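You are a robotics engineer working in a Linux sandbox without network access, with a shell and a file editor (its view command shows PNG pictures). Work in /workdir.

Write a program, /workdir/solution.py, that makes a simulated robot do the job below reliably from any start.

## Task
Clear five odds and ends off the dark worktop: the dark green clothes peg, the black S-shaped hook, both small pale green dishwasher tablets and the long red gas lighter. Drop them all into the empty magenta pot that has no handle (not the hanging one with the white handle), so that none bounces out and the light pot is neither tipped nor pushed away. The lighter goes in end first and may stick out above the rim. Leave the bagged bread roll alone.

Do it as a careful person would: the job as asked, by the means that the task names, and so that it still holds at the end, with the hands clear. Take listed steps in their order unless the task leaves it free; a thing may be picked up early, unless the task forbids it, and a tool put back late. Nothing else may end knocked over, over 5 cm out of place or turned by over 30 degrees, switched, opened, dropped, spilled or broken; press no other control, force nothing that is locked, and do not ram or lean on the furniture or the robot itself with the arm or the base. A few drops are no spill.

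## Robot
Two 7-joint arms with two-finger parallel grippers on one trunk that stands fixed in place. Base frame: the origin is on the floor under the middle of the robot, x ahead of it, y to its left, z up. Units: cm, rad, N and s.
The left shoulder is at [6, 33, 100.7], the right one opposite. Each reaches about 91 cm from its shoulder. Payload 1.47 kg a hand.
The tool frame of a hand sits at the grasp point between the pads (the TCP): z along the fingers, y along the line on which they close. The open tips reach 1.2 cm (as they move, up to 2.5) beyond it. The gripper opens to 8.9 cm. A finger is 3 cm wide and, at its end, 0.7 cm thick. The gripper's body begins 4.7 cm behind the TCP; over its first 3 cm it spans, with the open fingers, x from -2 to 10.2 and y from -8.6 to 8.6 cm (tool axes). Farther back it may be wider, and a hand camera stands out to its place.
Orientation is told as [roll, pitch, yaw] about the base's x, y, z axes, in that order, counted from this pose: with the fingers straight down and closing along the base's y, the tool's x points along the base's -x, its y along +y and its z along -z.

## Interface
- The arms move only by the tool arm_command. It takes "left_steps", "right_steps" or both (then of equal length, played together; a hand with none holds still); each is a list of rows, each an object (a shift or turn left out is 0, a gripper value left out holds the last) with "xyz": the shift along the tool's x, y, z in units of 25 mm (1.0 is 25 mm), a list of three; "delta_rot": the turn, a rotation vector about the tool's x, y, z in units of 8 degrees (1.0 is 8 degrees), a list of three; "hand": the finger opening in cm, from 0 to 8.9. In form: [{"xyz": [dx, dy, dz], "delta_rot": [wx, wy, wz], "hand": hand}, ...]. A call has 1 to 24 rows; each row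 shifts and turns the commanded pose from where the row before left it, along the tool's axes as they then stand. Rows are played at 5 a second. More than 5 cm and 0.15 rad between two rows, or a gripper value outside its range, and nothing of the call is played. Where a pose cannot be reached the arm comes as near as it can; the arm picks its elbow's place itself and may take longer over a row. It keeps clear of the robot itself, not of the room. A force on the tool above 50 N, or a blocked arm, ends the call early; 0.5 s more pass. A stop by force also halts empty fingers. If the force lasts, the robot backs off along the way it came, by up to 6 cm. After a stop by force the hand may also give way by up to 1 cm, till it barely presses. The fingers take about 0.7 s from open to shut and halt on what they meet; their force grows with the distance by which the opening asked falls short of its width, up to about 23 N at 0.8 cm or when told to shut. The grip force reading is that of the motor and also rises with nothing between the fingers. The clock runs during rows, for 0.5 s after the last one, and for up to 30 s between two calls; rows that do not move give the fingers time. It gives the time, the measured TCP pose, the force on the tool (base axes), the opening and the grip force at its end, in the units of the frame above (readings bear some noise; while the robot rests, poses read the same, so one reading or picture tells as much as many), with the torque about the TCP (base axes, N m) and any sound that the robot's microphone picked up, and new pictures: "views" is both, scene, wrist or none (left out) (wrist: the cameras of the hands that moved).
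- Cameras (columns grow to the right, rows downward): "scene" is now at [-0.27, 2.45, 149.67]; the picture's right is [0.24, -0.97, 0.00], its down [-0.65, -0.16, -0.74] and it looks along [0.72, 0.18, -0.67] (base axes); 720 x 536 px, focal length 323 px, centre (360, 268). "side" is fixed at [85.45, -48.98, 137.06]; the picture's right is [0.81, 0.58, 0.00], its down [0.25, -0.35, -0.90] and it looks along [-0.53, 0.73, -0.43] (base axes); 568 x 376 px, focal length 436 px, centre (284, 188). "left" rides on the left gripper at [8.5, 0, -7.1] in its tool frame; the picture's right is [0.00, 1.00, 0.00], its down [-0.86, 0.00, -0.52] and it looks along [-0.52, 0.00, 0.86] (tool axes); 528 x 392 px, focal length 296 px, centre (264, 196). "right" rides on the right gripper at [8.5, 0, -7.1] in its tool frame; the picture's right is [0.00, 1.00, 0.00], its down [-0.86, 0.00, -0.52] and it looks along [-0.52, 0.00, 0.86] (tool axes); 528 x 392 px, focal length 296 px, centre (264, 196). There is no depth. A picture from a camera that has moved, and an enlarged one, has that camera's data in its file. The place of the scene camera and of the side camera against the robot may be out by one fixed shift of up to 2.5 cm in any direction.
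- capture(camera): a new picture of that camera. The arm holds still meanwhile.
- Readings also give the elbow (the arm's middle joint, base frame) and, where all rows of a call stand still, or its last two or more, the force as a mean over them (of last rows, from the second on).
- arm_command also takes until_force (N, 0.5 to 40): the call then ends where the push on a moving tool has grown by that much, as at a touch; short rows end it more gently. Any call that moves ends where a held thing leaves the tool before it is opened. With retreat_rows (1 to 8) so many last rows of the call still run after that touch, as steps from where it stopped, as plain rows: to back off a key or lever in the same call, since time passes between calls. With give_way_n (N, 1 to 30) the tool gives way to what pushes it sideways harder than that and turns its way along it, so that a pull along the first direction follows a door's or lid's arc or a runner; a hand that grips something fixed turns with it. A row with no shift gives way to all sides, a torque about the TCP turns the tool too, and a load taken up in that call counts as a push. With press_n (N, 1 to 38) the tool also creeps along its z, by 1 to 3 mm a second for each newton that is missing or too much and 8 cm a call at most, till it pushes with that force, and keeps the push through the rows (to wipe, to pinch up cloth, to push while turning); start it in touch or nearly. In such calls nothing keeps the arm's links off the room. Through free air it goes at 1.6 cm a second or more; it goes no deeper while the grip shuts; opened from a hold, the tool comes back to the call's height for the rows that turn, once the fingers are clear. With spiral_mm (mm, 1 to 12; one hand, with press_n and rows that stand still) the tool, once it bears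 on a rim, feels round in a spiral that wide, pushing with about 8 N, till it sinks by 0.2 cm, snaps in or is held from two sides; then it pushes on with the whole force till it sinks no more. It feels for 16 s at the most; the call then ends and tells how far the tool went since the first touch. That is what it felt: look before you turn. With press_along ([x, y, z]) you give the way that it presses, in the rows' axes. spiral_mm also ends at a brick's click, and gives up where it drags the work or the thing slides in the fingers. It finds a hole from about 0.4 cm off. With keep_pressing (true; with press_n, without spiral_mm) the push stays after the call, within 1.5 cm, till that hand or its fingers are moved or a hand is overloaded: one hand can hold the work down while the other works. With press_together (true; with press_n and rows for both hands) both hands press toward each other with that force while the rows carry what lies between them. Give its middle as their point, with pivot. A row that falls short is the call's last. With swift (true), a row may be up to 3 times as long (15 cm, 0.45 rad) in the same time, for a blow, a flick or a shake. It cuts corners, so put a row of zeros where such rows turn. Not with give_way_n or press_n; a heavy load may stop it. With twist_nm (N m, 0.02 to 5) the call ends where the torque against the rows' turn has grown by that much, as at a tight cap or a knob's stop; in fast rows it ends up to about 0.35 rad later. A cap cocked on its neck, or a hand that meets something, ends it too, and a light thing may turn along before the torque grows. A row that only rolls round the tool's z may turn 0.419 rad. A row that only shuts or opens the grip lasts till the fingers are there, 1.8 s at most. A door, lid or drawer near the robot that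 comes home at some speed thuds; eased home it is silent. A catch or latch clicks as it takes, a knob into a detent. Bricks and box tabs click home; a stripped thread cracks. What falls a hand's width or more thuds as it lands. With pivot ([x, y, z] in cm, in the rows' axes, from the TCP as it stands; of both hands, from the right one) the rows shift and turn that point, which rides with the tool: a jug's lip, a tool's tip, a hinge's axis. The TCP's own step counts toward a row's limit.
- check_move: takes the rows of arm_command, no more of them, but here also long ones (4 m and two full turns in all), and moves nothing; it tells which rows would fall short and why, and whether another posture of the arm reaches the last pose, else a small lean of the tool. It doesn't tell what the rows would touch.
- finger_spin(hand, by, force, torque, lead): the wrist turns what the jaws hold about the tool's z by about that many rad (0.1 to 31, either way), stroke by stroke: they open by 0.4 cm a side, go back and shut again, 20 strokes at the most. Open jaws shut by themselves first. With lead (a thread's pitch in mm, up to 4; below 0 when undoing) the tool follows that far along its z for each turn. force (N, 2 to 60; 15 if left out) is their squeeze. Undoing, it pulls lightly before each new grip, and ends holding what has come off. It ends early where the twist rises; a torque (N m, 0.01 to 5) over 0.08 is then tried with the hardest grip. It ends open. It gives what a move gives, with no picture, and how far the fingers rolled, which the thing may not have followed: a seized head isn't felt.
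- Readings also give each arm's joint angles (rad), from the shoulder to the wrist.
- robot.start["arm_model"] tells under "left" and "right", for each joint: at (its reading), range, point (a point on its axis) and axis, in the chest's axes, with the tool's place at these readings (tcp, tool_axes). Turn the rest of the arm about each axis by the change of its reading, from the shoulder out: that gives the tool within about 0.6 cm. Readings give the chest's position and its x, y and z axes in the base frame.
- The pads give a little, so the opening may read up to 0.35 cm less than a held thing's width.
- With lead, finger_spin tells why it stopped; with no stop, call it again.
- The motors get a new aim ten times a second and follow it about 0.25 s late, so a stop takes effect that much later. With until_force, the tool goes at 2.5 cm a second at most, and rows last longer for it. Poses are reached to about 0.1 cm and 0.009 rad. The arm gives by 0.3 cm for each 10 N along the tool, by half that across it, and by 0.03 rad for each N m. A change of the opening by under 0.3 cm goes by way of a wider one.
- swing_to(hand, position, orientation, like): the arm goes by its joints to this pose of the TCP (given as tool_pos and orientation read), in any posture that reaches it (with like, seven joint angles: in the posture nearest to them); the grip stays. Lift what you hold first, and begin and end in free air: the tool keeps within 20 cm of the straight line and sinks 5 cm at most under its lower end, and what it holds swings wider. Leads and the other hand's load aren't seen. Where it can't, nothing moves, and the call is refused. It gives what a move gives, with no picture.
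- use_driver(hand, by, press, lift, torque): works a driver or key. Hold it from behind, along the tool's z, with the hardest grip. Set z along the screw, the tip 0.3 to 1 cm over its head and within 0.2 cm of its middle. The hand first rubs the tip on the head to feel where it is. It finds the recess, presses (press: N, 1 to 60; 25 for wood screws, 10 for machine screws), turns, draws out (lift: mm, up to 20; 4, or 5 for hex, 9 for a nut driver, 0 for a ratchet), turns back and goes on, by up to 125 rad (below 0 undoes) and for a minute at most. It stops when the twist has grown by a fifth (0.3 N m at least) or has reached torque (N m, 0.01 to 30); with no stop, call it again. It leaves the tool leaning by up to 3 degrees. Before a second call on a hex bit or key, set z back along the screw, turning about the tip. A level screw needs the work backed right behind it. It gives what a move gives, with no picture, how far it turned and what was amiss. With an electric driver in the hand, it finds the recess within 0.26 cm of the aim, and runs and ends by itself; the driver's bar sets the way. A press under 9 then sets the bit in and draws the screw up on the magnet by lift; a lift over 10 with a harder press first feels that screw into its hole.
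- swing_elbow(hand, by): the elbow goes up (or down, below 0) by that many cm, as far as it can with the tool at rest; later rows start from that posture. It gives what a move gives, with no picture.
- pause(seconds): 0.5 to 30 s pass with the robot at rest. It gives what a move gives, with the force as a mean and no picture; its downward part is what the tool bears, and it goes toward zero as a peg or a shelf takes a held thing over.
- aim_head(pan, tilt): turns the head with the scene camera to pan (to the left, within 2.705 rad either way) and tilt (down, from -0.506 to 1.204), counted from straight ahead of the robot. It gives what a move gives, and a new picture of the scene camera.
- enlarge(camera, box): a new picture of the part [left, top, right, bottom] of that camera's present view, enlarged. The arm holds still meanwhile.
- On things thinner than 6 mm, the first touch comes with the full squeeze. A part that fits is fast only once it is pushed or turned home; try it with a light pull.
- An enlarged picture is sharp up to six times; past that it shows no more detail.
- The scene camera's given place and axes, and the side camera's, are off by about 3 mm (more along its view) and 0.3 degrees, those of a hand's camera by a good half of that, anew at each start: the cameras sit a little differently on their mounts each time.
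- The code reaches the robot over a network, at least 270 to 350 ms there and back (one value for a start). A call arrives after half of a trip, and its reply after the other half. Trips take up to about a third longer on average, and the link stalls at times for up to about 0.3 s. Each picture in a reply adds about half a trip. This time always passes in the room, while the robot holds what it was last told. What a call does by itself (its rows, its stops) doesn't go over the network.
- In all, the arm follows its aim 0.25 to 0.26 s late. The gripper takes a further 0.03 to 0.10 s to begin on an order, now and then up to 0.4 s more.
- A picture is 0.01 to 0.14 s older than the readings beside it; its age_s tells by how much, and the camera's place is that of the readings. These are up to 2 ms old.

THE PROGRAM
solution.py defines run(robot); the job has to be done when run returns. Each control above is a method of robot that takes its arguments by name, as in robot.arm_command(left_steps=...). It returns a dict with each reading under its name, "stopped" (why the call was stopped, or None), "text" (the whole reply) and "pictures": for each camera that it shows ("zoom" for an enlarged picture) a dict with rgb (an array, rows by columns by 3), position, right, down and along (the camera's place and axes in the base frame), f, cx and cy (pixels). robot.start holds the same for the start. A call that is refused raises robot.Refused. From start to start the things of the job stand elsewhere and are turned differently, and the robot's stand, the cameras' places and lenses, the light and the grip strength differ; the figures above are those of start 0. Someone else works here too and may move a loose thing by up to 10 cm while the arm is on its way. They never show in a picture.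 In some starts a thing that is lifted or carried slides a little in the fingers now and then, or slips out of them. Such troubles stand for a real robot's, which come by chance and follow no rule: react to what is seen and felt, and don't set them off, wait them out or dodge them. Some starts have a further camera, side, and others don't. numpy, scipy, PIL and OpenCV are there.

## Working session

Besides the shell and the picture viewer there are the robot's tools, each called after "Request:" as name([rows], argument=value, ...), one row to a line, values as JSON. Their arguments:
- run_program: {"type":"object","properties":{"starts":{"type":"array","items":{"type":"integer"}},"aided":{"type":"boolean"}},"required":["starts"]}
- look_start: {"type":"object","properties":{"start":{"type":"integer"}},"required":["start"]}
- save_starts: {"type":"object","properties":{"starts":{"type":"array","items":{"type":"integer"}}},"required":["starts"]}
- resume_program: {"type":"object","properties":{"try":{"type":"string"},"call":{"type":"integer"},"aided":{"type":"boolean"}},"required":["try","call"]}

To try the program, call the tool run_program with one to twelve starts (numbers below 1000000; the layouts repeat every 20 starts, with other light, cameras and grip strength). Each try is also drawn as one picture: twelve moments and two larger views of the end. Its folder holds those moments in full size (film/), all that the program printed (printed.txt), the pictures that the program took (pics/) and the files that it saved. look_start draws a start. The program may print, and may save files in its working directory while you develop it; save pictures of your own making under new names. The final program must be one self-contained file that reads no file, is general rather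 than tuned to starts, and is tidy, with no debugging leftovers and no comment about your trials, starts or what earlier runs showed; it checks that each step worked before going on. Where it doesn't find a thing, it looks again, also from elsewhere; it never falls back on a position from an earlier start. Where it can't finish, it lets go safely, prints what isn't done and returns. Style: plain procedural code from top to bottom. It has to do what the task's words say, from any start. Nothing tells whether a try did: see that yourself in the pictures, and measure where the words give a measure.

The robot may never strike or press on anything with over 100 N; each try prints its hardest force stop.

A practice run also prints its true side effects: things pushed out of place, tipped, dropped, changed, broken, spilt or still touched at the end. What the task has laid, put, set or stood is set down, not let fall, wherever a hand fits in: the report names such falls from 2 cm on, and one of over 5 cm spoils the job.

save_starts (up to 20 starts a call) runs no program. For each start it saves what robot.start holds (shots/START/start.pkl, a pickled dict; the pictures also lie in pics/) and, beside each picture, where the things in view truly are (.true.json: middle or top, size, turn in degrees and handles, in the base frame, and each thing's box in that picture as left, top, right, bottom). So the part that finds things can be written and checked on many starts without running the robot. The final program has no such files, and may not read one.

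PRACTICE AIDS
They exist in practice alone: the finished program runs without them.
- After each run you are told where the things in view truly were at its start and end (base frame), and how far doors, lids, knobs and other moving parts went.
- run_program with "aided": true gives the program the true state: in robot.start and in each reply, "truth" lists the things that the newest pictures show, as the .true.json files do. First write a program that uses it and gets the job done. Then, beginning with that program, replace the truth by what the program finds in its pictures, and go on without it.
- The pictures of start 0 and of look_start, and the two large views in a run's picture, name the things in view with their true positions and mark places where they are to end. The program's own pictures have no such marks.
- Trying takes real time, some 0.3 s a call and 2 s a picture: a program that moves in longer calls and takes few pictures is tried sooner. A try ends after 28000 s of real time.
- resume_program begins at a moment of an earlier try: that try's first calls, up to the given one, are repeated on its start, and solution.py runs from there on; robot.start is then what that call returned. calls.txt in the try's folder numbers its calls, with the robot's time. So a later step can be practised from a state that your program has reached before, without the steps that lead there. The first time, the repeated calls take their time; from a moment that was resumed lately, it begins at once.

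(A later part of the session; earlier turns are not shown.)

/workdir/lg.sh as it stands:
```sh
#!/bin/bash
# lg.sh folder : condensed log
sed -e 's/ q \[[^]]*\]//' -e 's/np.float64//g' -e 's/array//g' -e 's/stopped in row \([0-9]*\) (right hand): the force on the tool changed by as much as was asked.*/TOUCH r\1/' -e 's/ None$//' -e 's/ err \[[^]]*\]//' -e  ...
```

Request:
run_program(starts=[54,55,56,57,58,59,66,73])

```text
start 54: the program ran to its end; ended at 322 s after 169 calls; force stops 0; side effects: lighter on the floor; picture: runs/013_start54/film.png
truly, at the start (base frame, cm): green peg middle [67.5, -4.5, 87.2], turned -125.0 degrees; magenta pot middle [57.8, 4.2, 92.3], turned 95.0 degrees; dishwasher tablet middle [46.1, 15.2, 87.2], turned 166.0 degrees; black S-hook middle [48.9, 0.2, 87.4], turned 1.0 degrees; dishwasher tablet middle [56.7, -8.4, 87.2], turned -139.0 degrees; red gas lighter middle [73.9, -0.6, 96.5], turned -89.0 degrees; terracotta mug middle [64.7, 21.0, 108.5], turned -2.0 degrees; wooden paddle board middle [58.2, 32.5, 103.2], turned -90.0 degrees; thin wooden board middle [60.4, 37.3, 101.8], turned -90.0 degrees; small steel bowl middle [72.5, 31.3, 114.7], turned -90.0 degrees; steel plate middle [67.9, 41.8, 117.9], turned -128.0 degrees; bread roll in a bag middle [50.8, 38.2, 88.8]; black and white mug middle [67.0, 32.2, 98.1], turned -102.0 degrees
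truly, at the end (base frame, cm): green peg middle [62.4, 4.7, 87.6], turned -115.0 degrees; magenta pot middle [63.4, 4.4, 92.3], turned 94.0 degrees; dishwasher tablet middle [61.9, 3.5, 89.2], turned 143.0 degrees; black S-hook middle [64.3, 5.3, 88.0], turned 26.0 degrees; dishwasher tablet middle [65.0, 3.3, 88.5], turned -23.0 degrees; red gas lighter middle [34.0, 0.6, 1.4], turned 87.0 degrees; wooden paddle board middle [58.2, 32.5, 103.2], turned -90.0 degrees; bread roll in a bag middle [50.8, 38.2, 88.8]; thin wooden board middle [60.4, 37.3, 101.8], turned -90.0 degrees; peg's jaw middle [62.3, 4.5, 88.4], turned to -0.0 degrees (shut 0.0, open 30.0); terracotta mug middle [64.7, 21.0, 108.5], turned -2.0 degrees; dishwasher program dial middle [42.9, 34.0, 73.5], turned to 0.0 degrees (shut 0.0, open 180.0); black and white mug middle [67.0, 32.2, 98.1], turned -102.0 degrees; dishwasher start button middle [43.5, -5.8, 73.0], slid to -0.0 (shut 0.0, open 0.3); steel plate middle [67.9, 41.8, 117.9], turned -128.0 degrees; washing-up liquid middle [76.6, 7.4, 98.8], turned -24.0 degrees
truly, parts that move: dishwasher program dial turns from 0 (shut) to 180 (open) degrees: 0 at the start, 0 to 0 on the way, 0 at the end; dishwasher power button slides from 0 (shut) to 3 (open) mm: -0 at the start, -0 to -0 on the way, -0 at the end; peg's jaw turns from 0 (shut) to 30 (open) degrees: -0 at the start, -0 to -0 on the way, -0 at the end; lighter's button slides from 0 (shut) to 3 (open) mm: -0 at the start, -0 to -0 on the way, -0 at the end; dishwasher start button slides from 0 (shut) to 3 (open) mm: -0 at the start, -0 to -0 on the way, -0 at the end; tap spout turns from 0 (shut) to 22 (open) degrees: 0 at the start, 0 to 0 on the way, 0 at the end;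 tap knob turns from 0 (shut) to 85 (open) degrees: 0 at the start, 0 to 0 on the way, 0 at the end
Not done: still on the worktop: [] not found: ['lighter']

start 55: the program ran to its end; ended at 266 s after 139 calls; force stops 0; side effects: none; picture: runs/013_start55/film.png
truly, at the start (base frame, cm): green peg middle [58.7, -11.5, 87.2], turned 96.0 degrees; magenta pot middle [65.0, 7.0, 92.3], turned 94.0 degrees; dishwasher tablet middle [55.0, 17.0, 87.2], turned -90.0 degrees; black S-hook middle [53.9, 0.2, 87.4], turned 1.0 degrees; dishwasher tablet middle [68.3, -12.2, 87.2], turned 79.0 degrees; red gas lighter middle [78.1, -11.7, 96.5], turned -31.0 degrees; peg's jaw middle [58.7, -11.3, 88.0], turned to -0.0 degrees (shut 0.0, open 30.0); terracotta mug middle [69.7, 21.0, 108.5], turned -2.0 degrees
truly, at the end (base frame, cm): green peg middle [64.9, 6.4, 87.6], turned 38.0 degrees; magenta pot middle [65.0, 7.0, 92.3], turned 94.0 degrees; dishwasher tablet middle [66.3, 8.3, 89.4], turned 133.0 degrees; black S-hook middle [66.1, 8.9, 88.9], turned -166.0 degrees; dishwasher tablet middle [63.4, 6.0, 90.5], turned 103.0 degrees; red gas lighter middle [67.0, 4.7, 96.9], turned 44.0 degrees; lighter's button middle [67.6, 3.6, 96.1], slid to -0.0 (shut 0.0, open 0.3); wooden paddle board middle [63.2, 32.5, 103.2], turned -90.0 degrees; bread roll in a bag middle [55.8, 38.2, 88.8]; peg's jaw middle [65.0, 6.5, 88.4], turned to -0.0 degrees (shut 0.0, open 30.0); thin wooden board middle [65.4, 37.3, 101.8], turned -90.0 degrees; dishwasher start button middle [48.5, -5.8, 73.0], slid to -0.0 (shut 0.0, open 0.3); terracotta mug middle [69.7, 21.0, 108.5], turned -2.0 degrees; dishwasher program dial middle [47.9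, 34.0, 73.5], turned to 0.0 degrees (shut 0.0, open 180.0); washing-up liquid middle [81.6, 7.4, 98.8], turned -24.0 degrees; tap spout middle [90.3, -24.3, 96.2], turned to 0.0 degrees (shut 0.0, open 22.0)
truly, parts that move: peg's jaw turns from 0 (shut) to 30 (open) degrees: -0 at the start, -0 to -0 on the way, -0 at the end; dishwasher program dial turns from 0 (shut) to 180 (open) degrees: 0 at the start, 0 to 0 on the way, 0 at the end; dishwasher power button slides from 0 (shut) to 3 (open) mm: -0 at the start, -0 to -0 on the way, -0 at the end; lighter's button slides from 0 (shut) to 3 (open) mm: -0 at the start, -0 to -0 on the way, -0 at the end; dishwasher start button slides from 0 (shut) to 3 (open) mm: -0 at the start, -0 to -0 on the way, -0 at the end; tap spout turns from 0 (shut) to 22 (open) degrees: 0 at the start, 0 to 0 on the way, 0 at the end; tap knob turns from 0 (shut) to 85 (open) degrees: 0 at the start, 0 to 0 on the way, 0 at the end
Done: all five things are in the pot.

start 56: the program ran to its end; ended at 257 s after 137 calls; force stops 0; side effects: none; picture: runs/013_start56/film.png
truly, at the start (base frame, cm): green peg middle [51.9, 9.7, 87.2], turned 114.0 degrees; magenta pot middle [62.2, 7.3, 92.3], turned -81.0 degrees; dishwasher tablet middle [47.8, 16.1, 87.2], turned -14.0 degrees; black S-hook middle [48.9, 0.2, 87.4], turned 1.0 degrees; dishwasher tablet middle [72.9, -8.4, 87.2], turned 69.0 degrees; red gas lighter middle [61.7, -12.4, 96.5], turned 167.0 degrees; terracotta mug middle [64.7, 21.0, 108.5], turned -2.0 degrees; wooden paddle board middle [58.2, 32.5, 103.2], turned -90.0 degrees; lighter's button middle [62.4, -11.3, 95.8], slid to -0.0 (shut 0.0, open 0.3); thin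 wooden board middle [60.4, 37.3, 101.8], turned -90.0 degrees; peg's jaw middle [51.8, 9.8, 88.0], turned to -0.0 degrees (shut 0.0, open 30.0); small steel bowl middle [72.5, 31.3, 114.7], turned -90.0 degrees; steel plate middle [67.9, 41.8, 117.9], turned -128.0 degrees; black and white mug middle [67.0, 32.2, 98.1], turned -102.0 degrees; bread roll in a bag middle [50.8, 38.2, 88.8]
truly, at the end (base frame, cm): green peg middle [62.5, 6.3, 87.6], turned -164.0 degrees; magenta pot middle [62.2, 7.3, 92.3], turned -81.0 degrees; dishwasher tablet middle [61.1, 9.0, 88.3], turned 121.0 degrees; black S-hook middle [62.0, 8.8, 87.9], turned -78.0 degrees; dishwasher tablet middle [60.7, 6.2, 89.1], turned 122.0 degrees; red gas lighter middle [63.3, 4.6, 96.9], turned -151.0 degrees; wooden paddle board middle [58.2, 32.5, 103.2], turned -90.0 degrees; bread roll in a bag middle [50.8, 38.2, 88.8]; lighter's button middle [63.0, 5.9, 96.2], slid to -0.0 (shut 0.0, open 0.3); thin wooden board middle [60.4, 37.3, 101.8], turned -90.0 degrees; terracotta mug middle [64.7, 21.0, 108.5], turned -2.0 degrees; peg's jaw middle [62.3, 6.3, 88.4], turned to -0.0 degrees (shut 0.0, open 30.0); dishwasher program dial middle [42.9, 34.0, 73.5], turned to 0.0 degrees (shut 0.0, open 180.0); black and white mug middle [67.0, 32.2, 98.1], turned -102.0 degrees; dishwasher start button middle [43.5, -5.8, 73.0], slid to -0.0 (shut 0.0, open 0.3); steel plate middle [67.9, 41.8, 117.9], turned -128.0 degrees
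truly, parts that move: lighter's button slides from 0 (shut) to 3 (open) mm: -0 at the start, -0 to -0 on the way, -0 at the end; peg's jaw turns from 0 (shut) to 30 (open) degrees: -0 at the start, -0 to -0 on the way, -0 at the end; dishwasher program dial turns from 0 (shut) to 180 (open) degrees: 0 at the start, 0 to 0 on the way, 0 at the end; dishwasher power button slides from 0 (shut) to 3 (open) mm: -0 at the start, -0 to -0 on the way, -0 at the end; dishwasher start button slides from 0 (shut) to 3 (open) mm: -0 at the start, -0 to -0 on the way, -0 at the end; tap spout turns from 0 (shut) to 22 (open) degrees: 0 at the start, 0 to 0 on the way, 0 at the end; tap knob turns from 0 (shut) to 85 (open) degrees: 0 at the start, 0 to 0 on the way, 0 at the end
Done: all five things are in the pot.

start 57: the program ran to its end; ended at 265 s after 142 calls; force stops 0; side effects: none; picture: runs/013_start57/film.png
truly, at the start (base frame, cm): green peg middle [68.9, 13.4, 87.2], turned 175.0 degrees; magenta pot middle [66.3, 3.1, 92.3], turned -159.0 degrees; dishwasher tablet middle [55.3, 14.5, 87.2], turned -9.0 degrees; black S-hook middle [53.9, 0.2, 87.4], turned 1.0 degrees; dishwasher tablet middle [63.7, -12.0, 87.2], turned -37.0 degrees; red gas lighter middle [76.6, -9.1, 96.5], turned 43.0 degrees; terracotta mug middle [69.7, 21.0, 108.5], turned -2.0 degrees; wooden paddle board middle [63.2, 32.5, 103.2], turned -90.0 degrees; thin wooden board middle [65.4, 37.3, 101.8], turned -90.0 degrees
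truly, at the end (base frame, cm): green peg middle [66.1, 3.9, 87.5], turned 163.0 degrees; magenta pot middle [66.3, 3.1, 92.3], turned -159.0 degrees; dishwasher tablet middle [67.6, 1.7, 88.5], turned -42.0 degrees; black S-hook middle [66.3, 1.3, 87.8], turned 85.0 degrees; dishwasher tablet middle [64.2, 3.2, 89.2], turned -156.0 degrees; red gas lighter middle [66.9, 5.0, 95.7], turned 32.0 degrees; lighter's button middle [67.2, 3.5, 95.6], slid to -0.0 (shut 0.0, open 0.3); wooden paddle board middle [63.2, 32.5, 103.2], turned -90.0 degrees; bread roll in a bag middle [55.8, 38.2, 88.8]; peg's jaw middle [66.1, 4.7, 87.6], turned to -0.0 degrees (shut 0.0, open 30.0); thin wooden board middle [65.4, 37.3, 101.8], turned -90.0 degrees; dishwasher start button middle [48.5, -5.8, 73.0], slid to -0.0 (shut 0.0, open 0.3); terracotta mug middle [69.7, 21.0, 108.5], turned -2.0 degrees; dishwasher program dial middle [47.9, 34.0, 73.5], turned to 0.0 degrees (shut 0.0, open 180.0); washing-up liquid middle [81.6, 7.4, 98.8], turned -24.0 degrees; tap spout middle [90.3, -24.3, 96.2], turned to 0.0 degrees (shut 0.0, open 22.0)
truly, parts that move: dishwasher program dial turns from 0 (shut) to 180 (open) degrees: 0 at the start, 0 to 0 on the way, 0 at the end; dishwasher power button slides from 0 (shut) to 3 (open) mm: -0 at the start, -0 to -0 on the way, -0 at the end; lighter's button slides from 0 (shut) to 3 (open) mm: -0 at the start, -0 to -0 on the way, -0 at the end; peg's jaw turns from 0 (shut) to 30 (open) degrees: -0 at the start, -0 to -0 on the way, -0 at the end; dishwasher start button slides from 0 (shut) to 3 (open) mm: -0 at the start, -0 to -0 on the way, -0 at the end; tap spout turns from 0 (shut) to 22 (open) degrees: 0 at the start, 0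 to 0 on the way, 0 at the end; tap knob turns from 0 (shut) to 85 (open) degrees: 0 at the start, 0 to 0 on the way, 0 at the end
Done: all five things are in the pot.

start 58: the program ran to its end; ended at 311 s after 159 calls; force stops 0; side effects: none; picture: runs/013_start58/film.png
truly, at the start (base frame, cm): green peg middle [52.6, 6.0, 87.2], turned -15.0 degrees; magenta pot middle [69.1, -4.2, 92.3], turned 13.0 degrees; dishwasher tablet middle [56.7, 13.9, 87.2], turned -80.0 degrees; black S-hook middle [53.9, 0.2, 87.4], turned 1.0 degrees; dishwasher tablet middle [52.9, -12.1, 87.2], turned -159.0 degrees; red gas lighter middle [64.4, 12.8, 96.5], turned 97.0 degrees; peg's jaw middle [52.8, 5.9, 88.0], turned to -0.0 degrees (shut 0.0, open 30.0)
truly, at the end (base frame, cm): green peg middle [69.9, -4.3, 87.6], turned -128.0 degrees; magenta pot middle [69.3, -4.6, 92.3], turned 9.0 degrees; dishwasher tablet middle [67.8, -4.0, 88.8], turned -125.0 degrees; black S-hook middle [68.9, -5.8, 88.6], turned 43.0 degrees; dishwasher tablet middle [67.4, -4.6, 90.3], turned -86.0 degrees; red gas lighter middle [67.7, -5.9, 95.6], turned 128.0 degrees; lighter's button middle [69.1, -5.4, 95.7], slid to -0.0 (shut 0.0, open 0.3); peg's jaw middle [69.8, -4.4, 88.4], turned to -0.0 degrees (shut 0.0, open 30.0); wooden paddle board middle [63.2, 32.5, 103.2], turned -90.0 degrees; bread roll in a bag middle [55.8, 38.2, 88.8]; thin wooden board middle [65.4, 37.3, 101.8], turned -90.0 degrees; dishwasher start button middle [48.5, -5.8, 73.0], slid to -0.0 (shut 0.0, open 0.3); terracotta mug middle [69.7, 21.0, 108.5], turned -2.0 degrees; dishwasher program dial middle [47.9, 34.0, 73.5], turned to 0.0 degrees (shut 0.0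, open 180.0); washing-up liquid middle [81.6, 7.4, 98.8], turned -24.0 degrees; tap spout middle [90.3, -24.3, 96.2], turned to 0.0 degrees (shut 0.0, open 22.0)
truly, parts that move: peg's jaw turns from 0 (shut) to 30 (open) degrees: -0 at the start, -0 to -0 on the way, -0 at the end; lighter's button slides from 0 (shut) to 3 (open) mm: -0 at the start, -0 to -0 on the way, -0 at the end; dishwasher program dial turns from 0 (shut) to 180 (open) degrees: 0 at the start, 0 to 0 on the way, 0 at the end; dishwasher power button slides from 0 (shut) to 3 (open) mm: -0 at the start, -0 to -0 on the way, -0 at the end; tap spout turns from 0 (shut) to 22 (open) degrees: 0 at the start, 0 to 0 on the way, 0 at the end; dishwasher start button slides from 0 (shut) to 3 (open) mm: -0 at the start, -0 to -0 on the way, -0 at the end; tap knob turns from 0 (shut) to 85 (open) degrees: 0 at the start, 0 to 0 on the way, 0 at the end; water stop cock turns from 0 (shut) to 90 (open) degrees: 90 at the start, 90 to 90 on the way, 90 at the end
Done: all five things are in the pot.

start 59: the program ran to its end; ended at 279 s after 145 calls; force stops 0; side effects: none; picture: runs/013_start59/film.png
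truly, at the start (base frame, cm): green peg middle [70.3, -6.5, 87.2], turned -169.0 degrees; magenta pot middle [70.3, 4.2, 92.3], turned -136.0 degrees; dishwasher tablet middle [58.1, 16.5, 87.2], turned 23.0 degrees; black S-hook middle [58.9, 0.2, 87.4], turned 1.0 degrees; dishwasher tablet middle [79.9, -11.7, 87.2], turned 21.0 degrees; red gas lighter middle [68.1, -12.5, 96.5], turned 94.0 degrees; terracotta mug middle [74.7, 21.0, 108.5], turned -2.0 degrees; wooden paddle board middle [68.2, 32.5, 103.2], turned -90.0 degrees
truly, at the end (base frame, cm): green peg middle [71.0, 3.5, 87.6], turned -170.0 degrees; magenta pot middle [70.3, 4.2, 92.3], turned -136.0 degrees; dishwasher tablet middle [70.4, 2.2, 89.8], turned -124.0 degrees; black S-hook middle [69.0, 3.9, 87.8], turned -180.0 degrees; dishwasher tablet middle [69.0, 5.3, 88.7], turned -44.0 degrees; red gas lighter middle [70.2, 2.3, 95.7], turned -145.0 degrees; lighter's button middle [69.8, 3.7, 95.7], slid to -0.0 (shut 0.0, open 0.3); peg's jaw middle [70.8, 3.5, 88.4], turned to -0.0 degrees (shut 0.0, open 30.0); bread roll in a bag middle [60.8, 38.2, 88.8]; dishwasher start button middle [53.5, -5.8, 73.0], slid to -0.0 (shut 0.0, open 0.3); wooden paddle board middle [68.2, 32.5, 103.2], turned -90.0 degrees; terracotta mug middle [74.7, 21.0, 108.5], turned -2.0 degrees; washing-up liquid middle [86.6, 7.4, 98.8], turned -24.0 degrees; thin wooden board middle [70.4, 37.3, 101.8], turned -90.0 degrees; tap spout middle [95.3, -24.3, 96.2], turned to 0.0 degrees (shut 0.0, open 22.0); dishwasher program dial middle [52.9, 34.0, 73.5], turned to 0.0 degrees (shut 0.0, open 180.0)
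truly, parts that move: dishwasher program dial turns from 0 (shut) to 180 (open) degrees: 0 at the start, 0 to 0 on the way, 0 at the end; peg's jaw turns from 0 (shut) to 30 (open) degrees: -0 at the start, -0 to -0 on the way, -0 at the end; dishwasher start button slides from 0 (shut) to 3 (open) mm: -0 at the start, -0 to -0 on the way, -0 at the end; tap spout turns from 0 (shut) to 22 (open) degrees: 0 at the start, 0 to 0 on the way, 0 at the end; tap knob turns from 0 (shut) to 85 (open) degrees: 0 at the start, 0 to 0 on the way, 0 at the end; lighter's button slides from 0 (shut) to 3 (open) mm: -0 at the start, -0 to -0 on the way, -0 at the end; water stop cock turns from 0 (shut) to 90 (open) degrees: 90 at the start, 90 to 90 on the way, 90 at the end
Done: all five things are in the pot.

start 66: the program ran to its end; ended at 262 s after 138 calls; force stops 0; side effects: none; picture: runs/013_start66/film.png
truly, at the start (base frame, cm): green peg middle [70.8, 14.8, 87.2], turned -175.0 degrees; magenta pot middle [70.5, 3.4, 92.3], turned -161.0 degrees; dishwasher tablet middle [57.9, 7.3, 87.2], turned 110.0 degrees; black S-hook middle [58.9, 0.2, 87.4], turned 1.0 degrees; dishwasher tablet middle [66.2, -11.5, 87.2], turned -44.0 degrees; red gas lighter middle [78.0, -6.8, 96.5], turned 70.0 degrees; wooden paddle board middle [68.2, 32.5, 103.2], turned -90.0 degrees; terracotta mug middle [74.7, 21.0, 108.5], turned -2.0 degrees; thin wooden board middle [70.4, 37.3, 101.8], turned -90.0 degrees; bread roll in a bag middle [60.7, 38.2, 88.8]
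truly, at the end (base frame, cm): green peg middle [71.4, 3.6, 87.5], turned 63.0 degrees; magenta pot middle [70.5, 3.5, 92.3], turned -161.0 degrees; dishwasher tablet middle [70.4, 5.3, 89.9], turned -175.0 degrees; black S-hook middle [69.6, 3.2, 88.7], turned 31.0 degrees; dishwasher tablet middle [69.9, 4.8, 88.4], turned -36.0 degrees; red gas lighter middle [72.1, 2.0, 95.7], turned 38.0 degrees; lighter's button middle [72.0, 0.9, 94.8], slid to -0.0 (shut 0.0, open 0.3); peg's jaw middle [72.2, 3.4, 87.6], turned to -0.0 degrees (shut 0.0, open 30.0); bread roll in a bag middle [60.7, 38.2, 88.8]; dishwasher start button middle [53.5, -5.8, 73.0], slid to -0.0 (shut 0.0, open 0.3); wooden paddle board middle [68.2, 32.5, 103.2], turned -90.0 degrees; terracotta mug middle [74.7, 21.0, 108.5], turned -2.0 degrees; washing-up liquid middle [86.6, 7.4, 98.8], turned -24.0 degrees; thin wooden board middle [70.4, 37.3, 101.8], turned -90.0 degrees; tap spout middle [95.3, -24.2, 96.2], turned to 0.0 degrees (shut 0.0, open 22.0); dishwasher program dial middle [52.9, 34.0, 73.5], turned to 0.0 degrees (shut 0.0, open 180.0)
truly, parts that move: peg's jaw turns from 0 (shut) to 30 (open) degrees: -0 at the start, -0 to -0 on the way, -0 at the end; dishwasher program dial turns from 0 (shut) to 180 (open) degrees: 0 at the start, 0 to 0 on the way, 0 at the end; lighter's button slides from 0 (shut) to 3 (open) mm: -0 at the start, -0 to -0 on the way, -0 at the end; dishwasher start button slides from 0 (shut) to 3 (open) mm: -0 at the start, -0 to -0 on the way, -0 at the end; tap spout turns from 0 (shut) to 22 (open) degrees: 0 at the start, 0 to 0 on the way, 0 at the end; tap knob turns from 0 (shut) to 85 (open) degrees: 0 at the start, 0 to 0 on the way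, 0 at the end; water stop cock turns from 0 (shut) to 90 (open) degrees: 90 at the start, 90 to 90 on the way, 90 at the end
Done: all five things are in the pot.

start 73: the program ran to its end; ended at 364 s after 188 calls; force stops 0; side effects: none; picture: runs/013_start73/film.png
truly, at the start (base frame, cm): green peg middle [62.4, -11.4, 87.2], turned 144.0 degrees; magenta pot middle [64.4, -2.2, 92.3], turned -92.0 degrees; dishwasher tablet middle [58.3, 7.5, 87.2], turned -53.0 degrees; black S-hook middle [53.9, 0.2, 87.4], turned 1.0 degrees; dishwasher tablet middle [55.2, -13.0, 87.2], turned 14.0 degrees; red gas lighter middle [74.0, -9.1, 96.5], turned -112.0 degrees; terracotta mug middle [69.7, 21.0, 108.5], turned -2.0 degrees
truly, at the end (base frame, cm): green peg middle [65.3, -2.8, 87.6], turned 81.0 degrees; magenta pot middle [64.4, -2.3, 92.3], turned -92.0 degrees; dishwasher tablet middle [62.4, -1.4, 88.7], turned -68.0 degrees; black S-hook middle [65.5, -1.7, 87.9], turned 25.0 degrees; dishwasher tablet middle [64.6, 0.4, 89.3], turned -52.0 degrees; red gas lighter middle [65.8, -1.2, 95.7], turned -171.0 degrees; peg's jaw middle [65.3, -2.6, 88.4], turned to -0.0 degrees (shut 0.0, open 30.0); wooden paddle board middle [63.2, 32.5, 103.2], turned -90.0 degrees; bread roll in a bag middle [55.8, 38.2, 88.8]; thin wooden board middle [65.4, 37.3, 101.8], turned -90.0 degrees; dishwasher start button middle [48.5, -5.8, 73.0], slid to -0.0 (shut 0.0, open 0.3); terracotta mug middle [69.7, 21.0, 108.5], turned -2.0 degrees; dishwasher program dial middle [47.9, 34.0, 73.5], turned to 0.0 degrees (shut 0.0, open 180.0); washing-up liquid middle [81.6, 7.4, 98.8], turned -24.0 degrees; tap spout middle [90.3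, -24.3, 96.2], turned to 0.0 degrees (shut 0.0, open 22.0); black and white mug middle [72.0, 32.2, 98.1], turned -102.0 degrees
truly, parts that move: dishwasher program dial turns from 0 (shut) to 180 (open) degrees: 0 at the start, 0 to 0 on the way, 0 at the end; dishwasher power button slides from 0 (shut) to 3 (open) mm: -0 at the start, -0 to -0 on the way, -0 at the end; peg's jaw turns from 0 (shut) to 30 (open) degrees: -0 at the start, -0 to -0 on the way, -0 at the end; lighter's button slides from 0 (shut) to 3 (open) mm: -0 at the start, -0 to -0 on the way, -0 at the end; dishwasher start button slides from 0 (shut) to 3 (open) mm: -0 at the start, -0 to -0 on the way, -0 at the end; tap spout turns from 0 (shut) to 22 (open) degrees: 0 at the start, 0 to 0 on the way, 0 at the end; tap knob turns from 0 (shut) to 85 (open) degrees: 0 at the start, 0 to 0 on the way, 0 at the end; water stop cock turns from 0 (shut) to 90 (open) degrees: 90 at the start, 90 to 90 on the way, 90 at the end
Done: all five things are in the pot.
```

```bash
cd /workdir && ./lg.sh 013_start54 | grep -vE '^ mv.*\]$|^ gap [1-9]' | cut -c1-260 | tail -90
```

```text
 swing t 1.8 left [-0.019, -0.25, 0.175, 1.6, -0.003, 1.798, -2.396] [42.53, 26.76, 120.57]
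 swing t 7.7 left [-0.506, -1.314, 0.0, 2.712, 0.684, 1.482, 1.944] [29.23, 28.56, 110.14]
pot [57.54 4.4 86.3 ] 0.8119098362241459 corner
 edges 0.22 0.22
pot [57.94 4.24 86.32] 0.41290000126559206 corner [ 44.34 -15.36 86.32]
 look3 pot [57.94 4.24 86.31] True 0.4 lig* r0 [74.6 -1.1] y69 e0.21 | peg* r0 [67.7 -4.5] y-123 e0.18 | hoo* r0 [49.1 0.6] y89 e0.00 | tab* r0 [46.3 15.4] y-17 e0.27 | tab* r0 [56.8 -8.4] y-139 e0.20
 look4 pot [57.95 4.23 86.32] True 0.41 lig* r0 [74.1 -0.6] y-93 e0.45 | peg* r0 [67.7 -4.5] y-124 e0.25 | hoo* r0 [49. 0.5] y90 e0.00 | tab* r0 [56.8 -8.5] y41 e0.23 | tab* r0 [46.2 15.4] y167 e0.39
== peg [67.7 -4.48 86.36] [67.53 -4.72 89.31 -5.31 0.2 -0.14] 3.2 1.89
 look5 pot [62.88 4.18 86.35] True 0.8 hoo r0 [49. 0.5] y90 e0.00 | tab r0 [56.8 -8.5] y41 e0.23 | tab r0 [46.2 15.4] y167 e0.39 | lig* r0 [74. -0.6] y91 e0.58 | peg* r0 [67.6 -4.5] y-124 e0.62 | hoo* r0 [74.6 2.5] y70 e0.00
 at hover (True, (0.11)) (([67.38, -4.82, 89.43, -5.32, 0.4 , -0.28]), (3.2), (1.97))
 look6 pot [62.85 4.22 86.29] True 0.88 hoo r0 [49. 0.5] y90 e0.00 | tab r0 [56.8 -8.5] y41 e0.23 | tab r0 [46.2 15.4] y167 e0.39 | lig* r0 [74.1 -0.6] y-168 e0.84 | peg* r0 [67.5 -4.5] y-125 e0.68 | hoo* r0 [74.7 2.1] y69 e0.00
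 at hover (True, (0.09)) (([67.3 , -4.81, 89.43, -5.33, 0.4 , -0.28]), (3.2), (1.97))
 mv t 56.8 [67.28 -4.96 89.37 -5.33 0.4 -0.28] gap 3.12 F [-0.1, 0.0, 1.2] TOUCH r11
 higher 0.17 86.49
 gap 0 1.2 19.4 [0.4, 0.4, -0.2]
 look7 pot [62.81 4.19 86.33] True 0.87 hoo r0 [49. 0.5] y90 e0.00 | tab r0 [56.8 -8.5] y41 e0.23 | tab r0 [46.2 15.4] y167 e0.39 | lig* r0 [74.1 -0.6] y-168 e0.84 | hoo* r0 [74.7 2.1] y69 e0.00
 over pot True (([62.81, 4.43, 96.57, -5.06, 0.23, -0.08]), (1.33))
 look8 pot [62.98 4.28 86.27] True 0.79 hoo r0 [74.7 2.1] y69 e0.00 | lig* r0 [74. -0.6] y-80 e0.59 | hoo* r0 [49.1 0.5] y88 e0.00 | tab* r0 [56.7 -8.5] y41 e0.25 | tab* r2 [47.1 14.8] y176 e0.65
 change 8.2575 ['peg']
== hook [74.66 2.07 86.32] [73.59 -1.36 89.71 -5.37 0.65 -0.36] 3.2 0.31
 look9 pot [62.97 4.3 86.28] True 0.78 hoo r0 [74.7 2.1] y69 e0.00 | hoo r0 [49.1 0.5] y88 e0.00 | tab r0 [56.7 -8.5] y41 e0.25 | tab r2 [47.1 14.8] y176 e0.65 | lig* r0 [74. -0.7] y-83 e0.45
 at hover (False, (0.0)) (([73.59, -1.36, 89.71, -5.37, 0.65, -0.36]), (3.2), (0.31))
 mv t 106.9 [73.65 -1.28 89.56 -5.38 0.65 -0.36] gap 3.24 F [-0.6, 0.1, 1.1] TOUCH r11
 higher 0.04 86.53
 gap 0 0.94 19.3 [-1.0, -0.7, 0.3]
 look10 pot [63.06 4.29 86.29] True 0.64 hoo r0 [49.1 0.5] y88 e0.00 | tab r0 [56.7 -8.5] y41 e0.25 | tab r2 [47.1 14.8] y176 e0.65 | lig* r0 [74. -0.7] y-83 e0.45
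 over pot True (([62.45, 5.09, 98.46, -2.97, 0.04, -0.24]), (1.49))
 look11 pot [63.2 4.34 86.3 ] True 0.97 hoo* r0 [51.5 -3.9] y26 e0.00 | tab* r0 [56.7 -8.5] y41 e0.26 | tab* r2 [47.1 14.8] y176 e0.68
 change 3.6675 ['peg', 'hook']
== hook [51.52 -3.9 86.53] [48.87 -5.43 89.39 -2.69 0.05 -0.11] 2.5 1.99
 look12 pot [63.35 4.39 86.36] True 0.8 tab r2 [47.1 14.8] y176 e0.68 | hoo* r0 [51.6 -4. ] y27 e0.00 | tab* r0 [56.8 -8.4] y41 e0.28
 at hover (True, (0.1)) (([48.96, -5.55, 89.39, -2.66, 0.06, -0.11]), (2.5), (1.99))
 mv t 152.5 [48.95 -5.53 89.19 -2.67 0.06 -0.11] gap 2.47 F [-0.3, 0.3, 0.2] TOUCH r11
 higher -0.01 86.52
 gap 0 0.43 18.8 [0.0, 0.5, -0.4]
 look13 pot [63.35 4.41 86.36] True 0.84 tab r2 [47.1 14.8] y176 e0.68 | tab* r0 [56.8 -8.4] y41 e0.28
 over pot True (([63.15, 5.21, 97.65, -4.71, 0.61, -0. ]), (1.26))
 look14 pot [63.5 4.44 86.32] True 0.63 tab* r0 [56.8 -8.4] y-138 e0.29 | tab* r2 [47.2 14.8] y177 e0.63
 change 6.255 ['peg', 'hook', 'hook']
== tablet [56.76 -8.44 86.58] [56.76 -8.44 89.21 -3.98 0. -0. ] 4.6 2.1
 look15 pot [63.47 4.42 86.25] True 0.78 tab r2 [47.2 14.8] y177 e0.63 | tab* r0 [56.7 -8.5] y-138 e0.36
 at hover (True, (0.1)) (([56.73, -8.54, 89.21, -3.99, 0. , -0. ]), (4.6), (2.1))
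 mv t 203.2 [56.75 -8.46 88.84 -3.98 -0. 0. ] gap 4.65 F [0.5, 0.1, 0.7] TOUCH r13
 higher -0.02 86.5
 gap 0 2.6 19.9 [-0.2, -0.3, -0.2]
 look16 pot [63.44 4.39 86.23] True 0.85 tab r2 [47.2 14.8] y177 e0.63
 over pot True (([63.22, 4. , 97.04, -5.06, 0.23, -0.08]), (1.15))
 look17 pot [63.45 4.37 86.22] True 0.86 tab r2 [47.2 14.8] y177 e0.63
 change 15.975 ['peg', 'hook', 'hook', 'tablet']
== tablet [47.17 14.81 88.25] [47.19 15.36 89.36 -1.61 0.12 -0.01] 4.6 2.15
 look18 pot [63.43 4.39 86.28] True 0.79 tab* r0 [46. 15.4] y-18 e1.27
 at hover (True, (1.19)) (([46.02, 15.36, 89.2 , -1.9 , 0. , -0. ]), (4.6), (2.1))
 look19 pot [63.42 4.38 86.3 ] True 0.85 tab* r0 [46.1 15.3] y-15 e1.07
 at hover (True, (0.08)) (([46.09, 15.33, 89.2 , -1.84, 0. , -0. ]), (4.6), (2.1))
 mv t 253.7 [46.09 15.24 88.84 -1.83 -0. -0. ] gap 4.59 F [-0.4, -0.2, -0.1] TOUCH r11
 higher 0.0 86.5
 gap 0 2.61 20.0 [-0.5, -0.2, 0.9]
 look20 pot [63.59 4.37 86.32] True 0.58 
 over pot True (([63.11, 4.34, 96.91, -2.97, 0.04, -0.24]), (1.01))
 look21 pot [63.6 4.38 86.32] True 0.57 
 change 6.885 ['peg', 'hook', 'hook', 'tablet', 'tablet']
 look22 pot [63.59 4.38 86.34] True 0.59 
 look23 pot [63.57 4.43 86.36] True 0.57 
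 look24 pot [63.55 4.44 86.35] True 0.6 
 look25 pot [63.51 4.42 86.37] True 0.59 
 look26 pot [63.48 4.4 86.36] True 0.6 
 look27 pot [63.5 4.4 86.38] True 0.58 
 look28 pot [63.53 4.44 86.33] True 0.59 
 look29 pot [63.57 4.43 86.31] True 0.59 
 look30 pot [63.52 4.47 86.3 ] True 0.57 
```

```bash
cd /workdir && cat parts/1_head.py parts/2_arm.py
```

```text
"""Clear a peg, an S-hook, two dishwasher tablets and a gas lighter into the magenta pot.

The right arm does the work; the left one is drawn back. Lengths are in cm and angles in rad.
A pose is [x, y, z, yaw, lean about x, lean about y]; its yaw is not wrapped, so that it also
tells on which side of its stop the last joint is.
"""
import itertools
from functools import partial

import cv2
import numpy as np
from scipy.ndimage import distance_transform_edt, map_coordinates
from scipy.optimize import least_squares
from scipy.spatial.transform import Rotation

UP = np.array([0.0, 0.0, 1.0])
FINGERS_DOWN = np.diag([-1.0, 1.0, -1.0])
OPEN = 8.9
ARM_SPAN = 63.3                 # shoulder to wrist centre, a little short of stretched
POT_HEIGHT, POT_RIM, POT_FOOT = 11.5, 5.25, 3.95
LIGHTER_LENGTH, LIGHTER_HOLD = 19.9, 16.0
POT_FLOOR = np.stack(np.meshgrid(*[np.arange(-4.5, 4.55, 0.15)] * 2, [0.3], indexing="ij"), -1)[:, :, 0]

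# The kitchen round the work as boxes (low corner, high corner), measured from the point where the
# front edge of the worktop meets the line of the sink's left edge. That point is found by sight.
FITTINGS = np.array([
    [[12.3, 31.8, 12.5], [15.1, 40.0, 20.0]],       # handle of the paddle board
    [[11.3, 38.6, 6.0], [17.7, 66.0, 26.5]],        # boards in their holder
    [[14.2, 38.0, 0.0], [59.7, 66.0, 45.0]],        # dish rack
    [[15.2, 31.0, 15.5], [25.7, 40.0, 29.0]],       # hanging mug
    [[32.7, 30.5, 12.0], [45.7, 40.0, 28.0]],       # hanging jug
    [[28.7, 34.0, 24.0], [43.7, 40.0, 42.0]],       # gloves
    [[46.7, 28.0, 0.0], [59.7, 40.0, 40.0]],        # cutlery holders
    [[44.2, 13.5, 0.0], [59.7, 28.0, 9.0]],         # bowl with sponges
    [[44.7, -4.0, 0.0], [59.7, 13.0, 34.0]],        # jar of utensils
    [[42.7, -8.0, 0.0], [53.7, -1.0, 14.0]],        # tap
    [[30.7, -18.0, 7.0], [46.7, -4.0, 15.0]],       # spout
    [[43.7, -6.0, 36.0], [59.7, 10.0, 54.0]],       # hanging pot
    [[21.7, -90.0, 52.0], [59.7, 66.0, 120.0]],     # wall cupboards
    [[55.7, -90.0, 0.0], [73.2, 66.0, 120.0]],      # back wall
    [[-76.8, 65.0, -90.0], [73.2, 82.0, 120.0]],    # side wall
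    [[-0.3, 46.5, 0.0], [12.7, 60.0, 5.5]],         # bread roll
])
BOTTLE = np.array([31.9, 22.2, 0.0])

HOOK_WIRE = np.array([
    [0.3, 1.8, 0.8], [1.1, 1.6, 0.5], [1.9, 1.2, 0.3], [2.5, 0.6, 0.2], [2.7, -0.3, 0.2], [2.4, -1.1, 0.3],
    [1.8, -1.7, 0.5], [0.9, -1.8, 0.8], [0.1, -1.4, 0.9], [-0.6, -0.8, 0.8], [-1.3, -0.5, 0.4], [-2.2, -0.4, 0.2],
    [-3.0, -0.3, 0.5], [-3.3, -0.2, 1.4], [-3.1, -0.2, 2.2], [-2.3, -0.2, 2.7], [-1.4, -0.2, 2.7]])
COMPASS = np.array([[np.cos(a), np.sin(a)] for a in np.radians(np.arange(0, 360, 15))])
ROUNDED = np.sign(COMPASS) * np.abs(COMPASS) ** 0.7

# Points that span the coloured part of each thing, in its own frame.
SHAPES = {
    "pot": np.array([[*(r * way), z] for z, r in ((0, 3.5), (0.4, POT_FOOT), (11.6, POT_RIM)) for way in COMPASS]),
    "lighter": np.array([[a * x, b * y, z] for x, y in ROUNDED for z, a, b in (
        (6.8, 1.4, 1.0), (7.1, 1.75, 1.08), (8.7, 2.12, 1.08), (17.5, 1.15, 1.04), (18.1, 0.6, 0.55))]),
    "tablet": np.array([[x, y, z] for x in (-1.25, 1.25) for y in (-1.75, 1.75) for z in (0.05, 1.4)]),
    "peg": np.array([[x, y, z] for x, z in ((-2.8, 0.2), (-2.8, 2.65), (2.95, 1.3), (2.95, 0.2)) for y in (-0.48, 0.48)]),
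    "hook": np.concatenate([HOOK_WIRE, (HOOK_WIRE[1:] + HOOK_WIRE[:-1]) / 2]),
}
# The ways each thing can rest: the turn of its frame, as a rotation vector, and its origin's height.
RESTS = {
    "pot": [((0, 0, 0), 0)],
    "lighter": [((0, 0, 0), 0), ((1.57, 0, 0), 1.15)],
    "tablet": [((0, 0, 0), 0), ((0, 1.57, 0), 1.3), ((1.57, 0, 0), 1.8)],
    "peg": [((0, 0, 0), 0), ((1.57, 0, 0), 0.6)],
    "hook": [((0, 0, 0), 0), ((2.15, -0.2, 0), 2.0), ((0.15, 2.6, 0), 1.7), ((-1.67, -0.77, 0), 1.8)],
}
# Each thing as rods (end, end, radius) in its own frame.
RODS = {
    "peg": [((-2.5, 0, 0.7), (2.5, 0, 0.7), 0.7), ((-2.5, 0, 2.0), (2.5, 0, 0.9), 0.7)],
    "hook": [((-2.2, 0, 1.0), (2.0, 0, 0.6), 1.4)],
    "tablet": [((x, -1.2, 0.7), (x, 1.2, 0.7), 0.8) for x in (-0.6, 0.6)],
    "lighter": [((0, 0, 0.5), (0, 0, 7), 0.6), ((0, 0, 8), (0, 0, 18.6), 1.3),
                ((-1.0, 0, 8), (-0.2, 0, 17), 1.15), ((1.0, 0, 8), (0.2, 0, 17), 1.15)],
}
# Where a lying thing may be pinched, in its own frame: place, closing line, width, leeway along the pads, cost.
PINCHES = {
    "peg": [((0, 0, 0.7), (0, 1, 0), 1.2, 1.2, 0.0),
            ((1.2, 0, 0.8), (0.11, 0, 1), 1.9, 0.4, 0.0),
            ((0.1, 0, 0.7), (1, 0, 0), 6.0, 0.4, 1.2)],
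    "hook": [((-2.9, -0.2, 1.4), (0, 1, 0), 0.5, 0.3, 0.0),
             ((1.6, 0, 0.5), (0, 0, 1), 0.9, 0.4, 0.0),
             ((0.9, 0, 0.1), (0, 1, 0), 3.9, 0.2, 0.9),
             ((-0.3, -0.2, 0.2), (1, 0, 0), 6.3, 0.3, 1.5)],
    "tablet": [((0, 0, 0.7), (1, 0, 0), 2.6, 0.9, 0.0),
               ((0, 0, 0.7), (0, 1, 0), 3.6, 0.6, 0.1),
               ((0, 0, 0.7), (0, 0, 1), 1.4, 0.6, 0.0)],
    "lighter": [((0, 0, 15.5), (1, 0, 0), 3.0, 0.6, 0.0),
                ((0, 0, 7.8), (1, 0, 0), 4.1, 0.2, 0.1)],
}
WANTED = ["peg", "hook", "tablet", "tablet", "lighter"]

# ---------------------------------------------------------------- poses and the arm

def unit(v):
    return v / np.maximum(np.linalg.norm(v, axis=-1, keepdims=True), 1e-9)


def turn(vector):
    """Rotation matrices for an array of rotation vectors."""
    vector = np.asarray(vector, float)
    return Rotation.from_rotvec(vector.reshape(-1, 3)).as_matrix().reshape(vector.shape[:-1] + (3, 3))


def axes_of(pose):
    """The tool's axes (as columns) at an array of poses."""
    lean = np.concatenate([pose[..., 4:6], np.zeros(pose.shape[:-1] + (1,))], -1)
    return turn(lean) @ turn(pose[..., 3:4] * UP) @ FINGERS_DOWN


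def pose_of(job, position, axes, last_joint=0.0):
    """Poses for TCP positions and tool axes, with the yaw that suits that last joint angle."""
    pivot = np.cross(-UP, axes[..., 2])
    lean = unit(pivot) * np.arccos(np.clip(-axes[..., 2, 2], -1, 1))[..., None]
    level = turn(-lean) @ axes @ FINGERS_DOWN
    yaw = np.arctan2(level[..., 1, 0], level[..., 0, 0])
    out = position - job["shoulder"]
    wanted = np.arctan2(out[..., 1], out[..., 0]) - np.pi - last_joint
    yaw = yaw + 2 * np.pi * np.round((wanted - yaw) / (2 * np.pi))
    return np.concatenate([position, yaw[..., None], lean[..., :2]], -1)


def tool_of(reply, hand):
    """A hand's TCP and tool axes as the readings give them."""
    axes = Rotation.from_euler("xyz", reply[hand + "_orientation"]).as_matrix() @ FINGERS_DOWN
    return np.array(reply[hand + "_tool_pos"]), axes


def shifted(pose, shift):
    return pose + np.concatenate([shift, np.zeros_like(shift)], -1)


def forward(job, joints, hand="right"):
    """TCP, tool axes, joint points and joint axes for rows of joint angles."""
    model = job["model"][hand]
    spin = np.tile(np.eye(3), (len(joints), 1, 1))
    shift = np.tile(job["chest"], (len(joints), 1))
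    points, axes = [], []
    for i in range(7):
        point, axis = np.array(model["point"][i]), unit(np.array(model["axis"][i]))
        points.append(spin @ point + shift)
        axes.append(spin @ axis)
        spin = spin @ turn(axis * (joints[:, i, None] - model["at"][i]))
        shift = points[-1] - spin @ point
    return (spin @ np.array(model["tcp"]) + shift, spin @ np.array(model["tool_axes"]).T,
            np.stack(points, 1), np.stack(axes, 1))


def follow(job, joints, paths):
    """Predict the arm along paths (path, step, pose) from these joint angles.

    Gives the joint angles and joint points at every step, and for each path whether the arm
    follows it smoothly and within its ranges.
    """
    low, high = np.array(job["model"]["right"]["range"]).T
    low, high = low + 0.08, high - 0.08
    low[3] = 0.62
    low, high = np.minimum(low, joints), np.maximum(high, joints)
    now = np.tile(joints, (len(paths), 1))
    aims = axes_of(paths)
    good = np.ones(len(paths), bool)
    trace, links = [], []
    for k in range(paths.shape[1]):
        before = now
        for _ in range(2):
            tcp, axes, points, hinges = forward(job, now)
            twist = Rotation.from_matrix(aims[:, k] @ axes.transpose(0, 2, 1)).as_rotvec()
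            error = np.concatenate([(paths[:, k, :3] - tcp) / 100, twist], 1)
            jac = np.concatenate([np.cross(hinges, tcp[:, None] - points) / 100, hinges], 2)
            gram = jac.transpose(0, 2, 1) @ jac + 1e-6 * np.eye(6)
            now = now + np.clip((jac @ np.linalg.solve(gram, error[..., None]))[..., 0], -0.5, 0.5)
        good &= np.abs(error[:, :3]).max(1) < 0.005
        good &= np.abs(now - before).max(1) < 0.4
        good &= ((now > low - 0.01) & (now < high + 0.01)).all(1)
        trace.append(now)
        links.append(points)
    return np.stack(trace, 1), np.stack(links, 1), good


def wrist_centre(job, poses, axes):
    """Where the wrist centre is when the forearm comes straight from the shoulder."""
    along = axes[..., 2]
    heel = poses[..., :3] - 24.7 * along
    back = job["shoulder"] + 4 * UP - heel
    return heel + 7.6 * unit(back - along * (back * along).sum(-1, keepdims=True))


def within_reach(job, poses):
    wrist = wrist_centre(job, poses, axes_of(poses))
    out = poses[..., :3] - job["shoulder"]
    last_joint = np.arctan2(out[..., 1], out[..., 0]) - np.pi - poses[..., 3]
    return (np.linalg.norm(wrist - job["shoulder"], axis=-1) < ARM_SPAN) & (np.abs(last_joint) < 2.95)


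def tip_reach(gap):
    """How far the finger tips stand beyond the TCP at this opening."""
    return np.sqrt(5.5 ** 2 - (gap / 2 - 0.9) ** 2) - 2.99


def lowest_tip(axes, gap):
    """Height of the lowest corner of the finger tips, from the TCP."""
    corners = np.array([(x, side * (gap / 2 + 0.4), tip_reach(gap)) for x in (-1.5, 1.5) for side in (-1, 1)])
    return (axes[..., 2, :] @ corners.T).min(-1)


def hand_balls(gap):
    """The hand as balls (x, y, z, radius) in the tool frame, the finger plates first."""
    tip, half = tip_reach(gap), gap / 2
    swing = np.arcsin((half - 0.9) / 5.5) + 0.46
    knuckle = np.array([3.3 + 5.0 * np.sin(swing), -9.1 + 5.0 * np.cos(swing)])
    heel = np.array([half + 2.6, tip - 6.1])
    side = [(x, half + 0.35, tip - z, 0.36) for x in (-1.15, -0.4, 0.4, 1.15) for z in (0.35, 1.2, 2.1)]
    side += [(x, half + 0.7, tip - z, 0.62) for x in (-0.9, 0.0, 0.9) for z in (2.35, 3.4)]
    side += [(x, half + 1.1, tip - 4.6, 0.75) for x in (-0.9, 0.0, 0.9)]
    side += [(x, half + 1.8, tip - 5.4, 0.75) for x in (-0.7, 0.7)]
    side += [(0, *at, 0.85) for at in (heel, knuckle, (heel + knuckle) / 2, (knuckle + [3.5, -9.1]) / 2)]
    side += [(x, y, -5.9, 1.25) for x in (-1.2, 1.2) for y in (1.2, 3.6)]
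    side += [(x, 3.4, z, 1.7) for x, z in ((-1.2, -8), (1.2, -8), (-1.7, -10.5), (1.7, -10.5), (-2, -13), (2, -13))]
    side += [(0, 1.2, -9, 3.1), (0, 1.0, -12.5, 3.8), (0, 4.3, -16, 1.3)]
    side += [(x, 0.5, z, 1.1) for x, z in ((8.0, -7.2), (9.2, -6.7), (8.7, -8.8), (9.8, -8.1))]
    middle = [(6.8, 0, -10, 0.9), (5, 0, -11.2, 0.9), (0, 0, -16, 4.2), (0, 0, -20, 4.6), (0, 0, -24.5, 5.2)]
    mirrored = [(x, -y, z, r) for x, y, z, r in side]
    return np.array([ball for pair in zip(side, mirrored) for ball in pair] + middle)


PLATE_BALLS = 24
```

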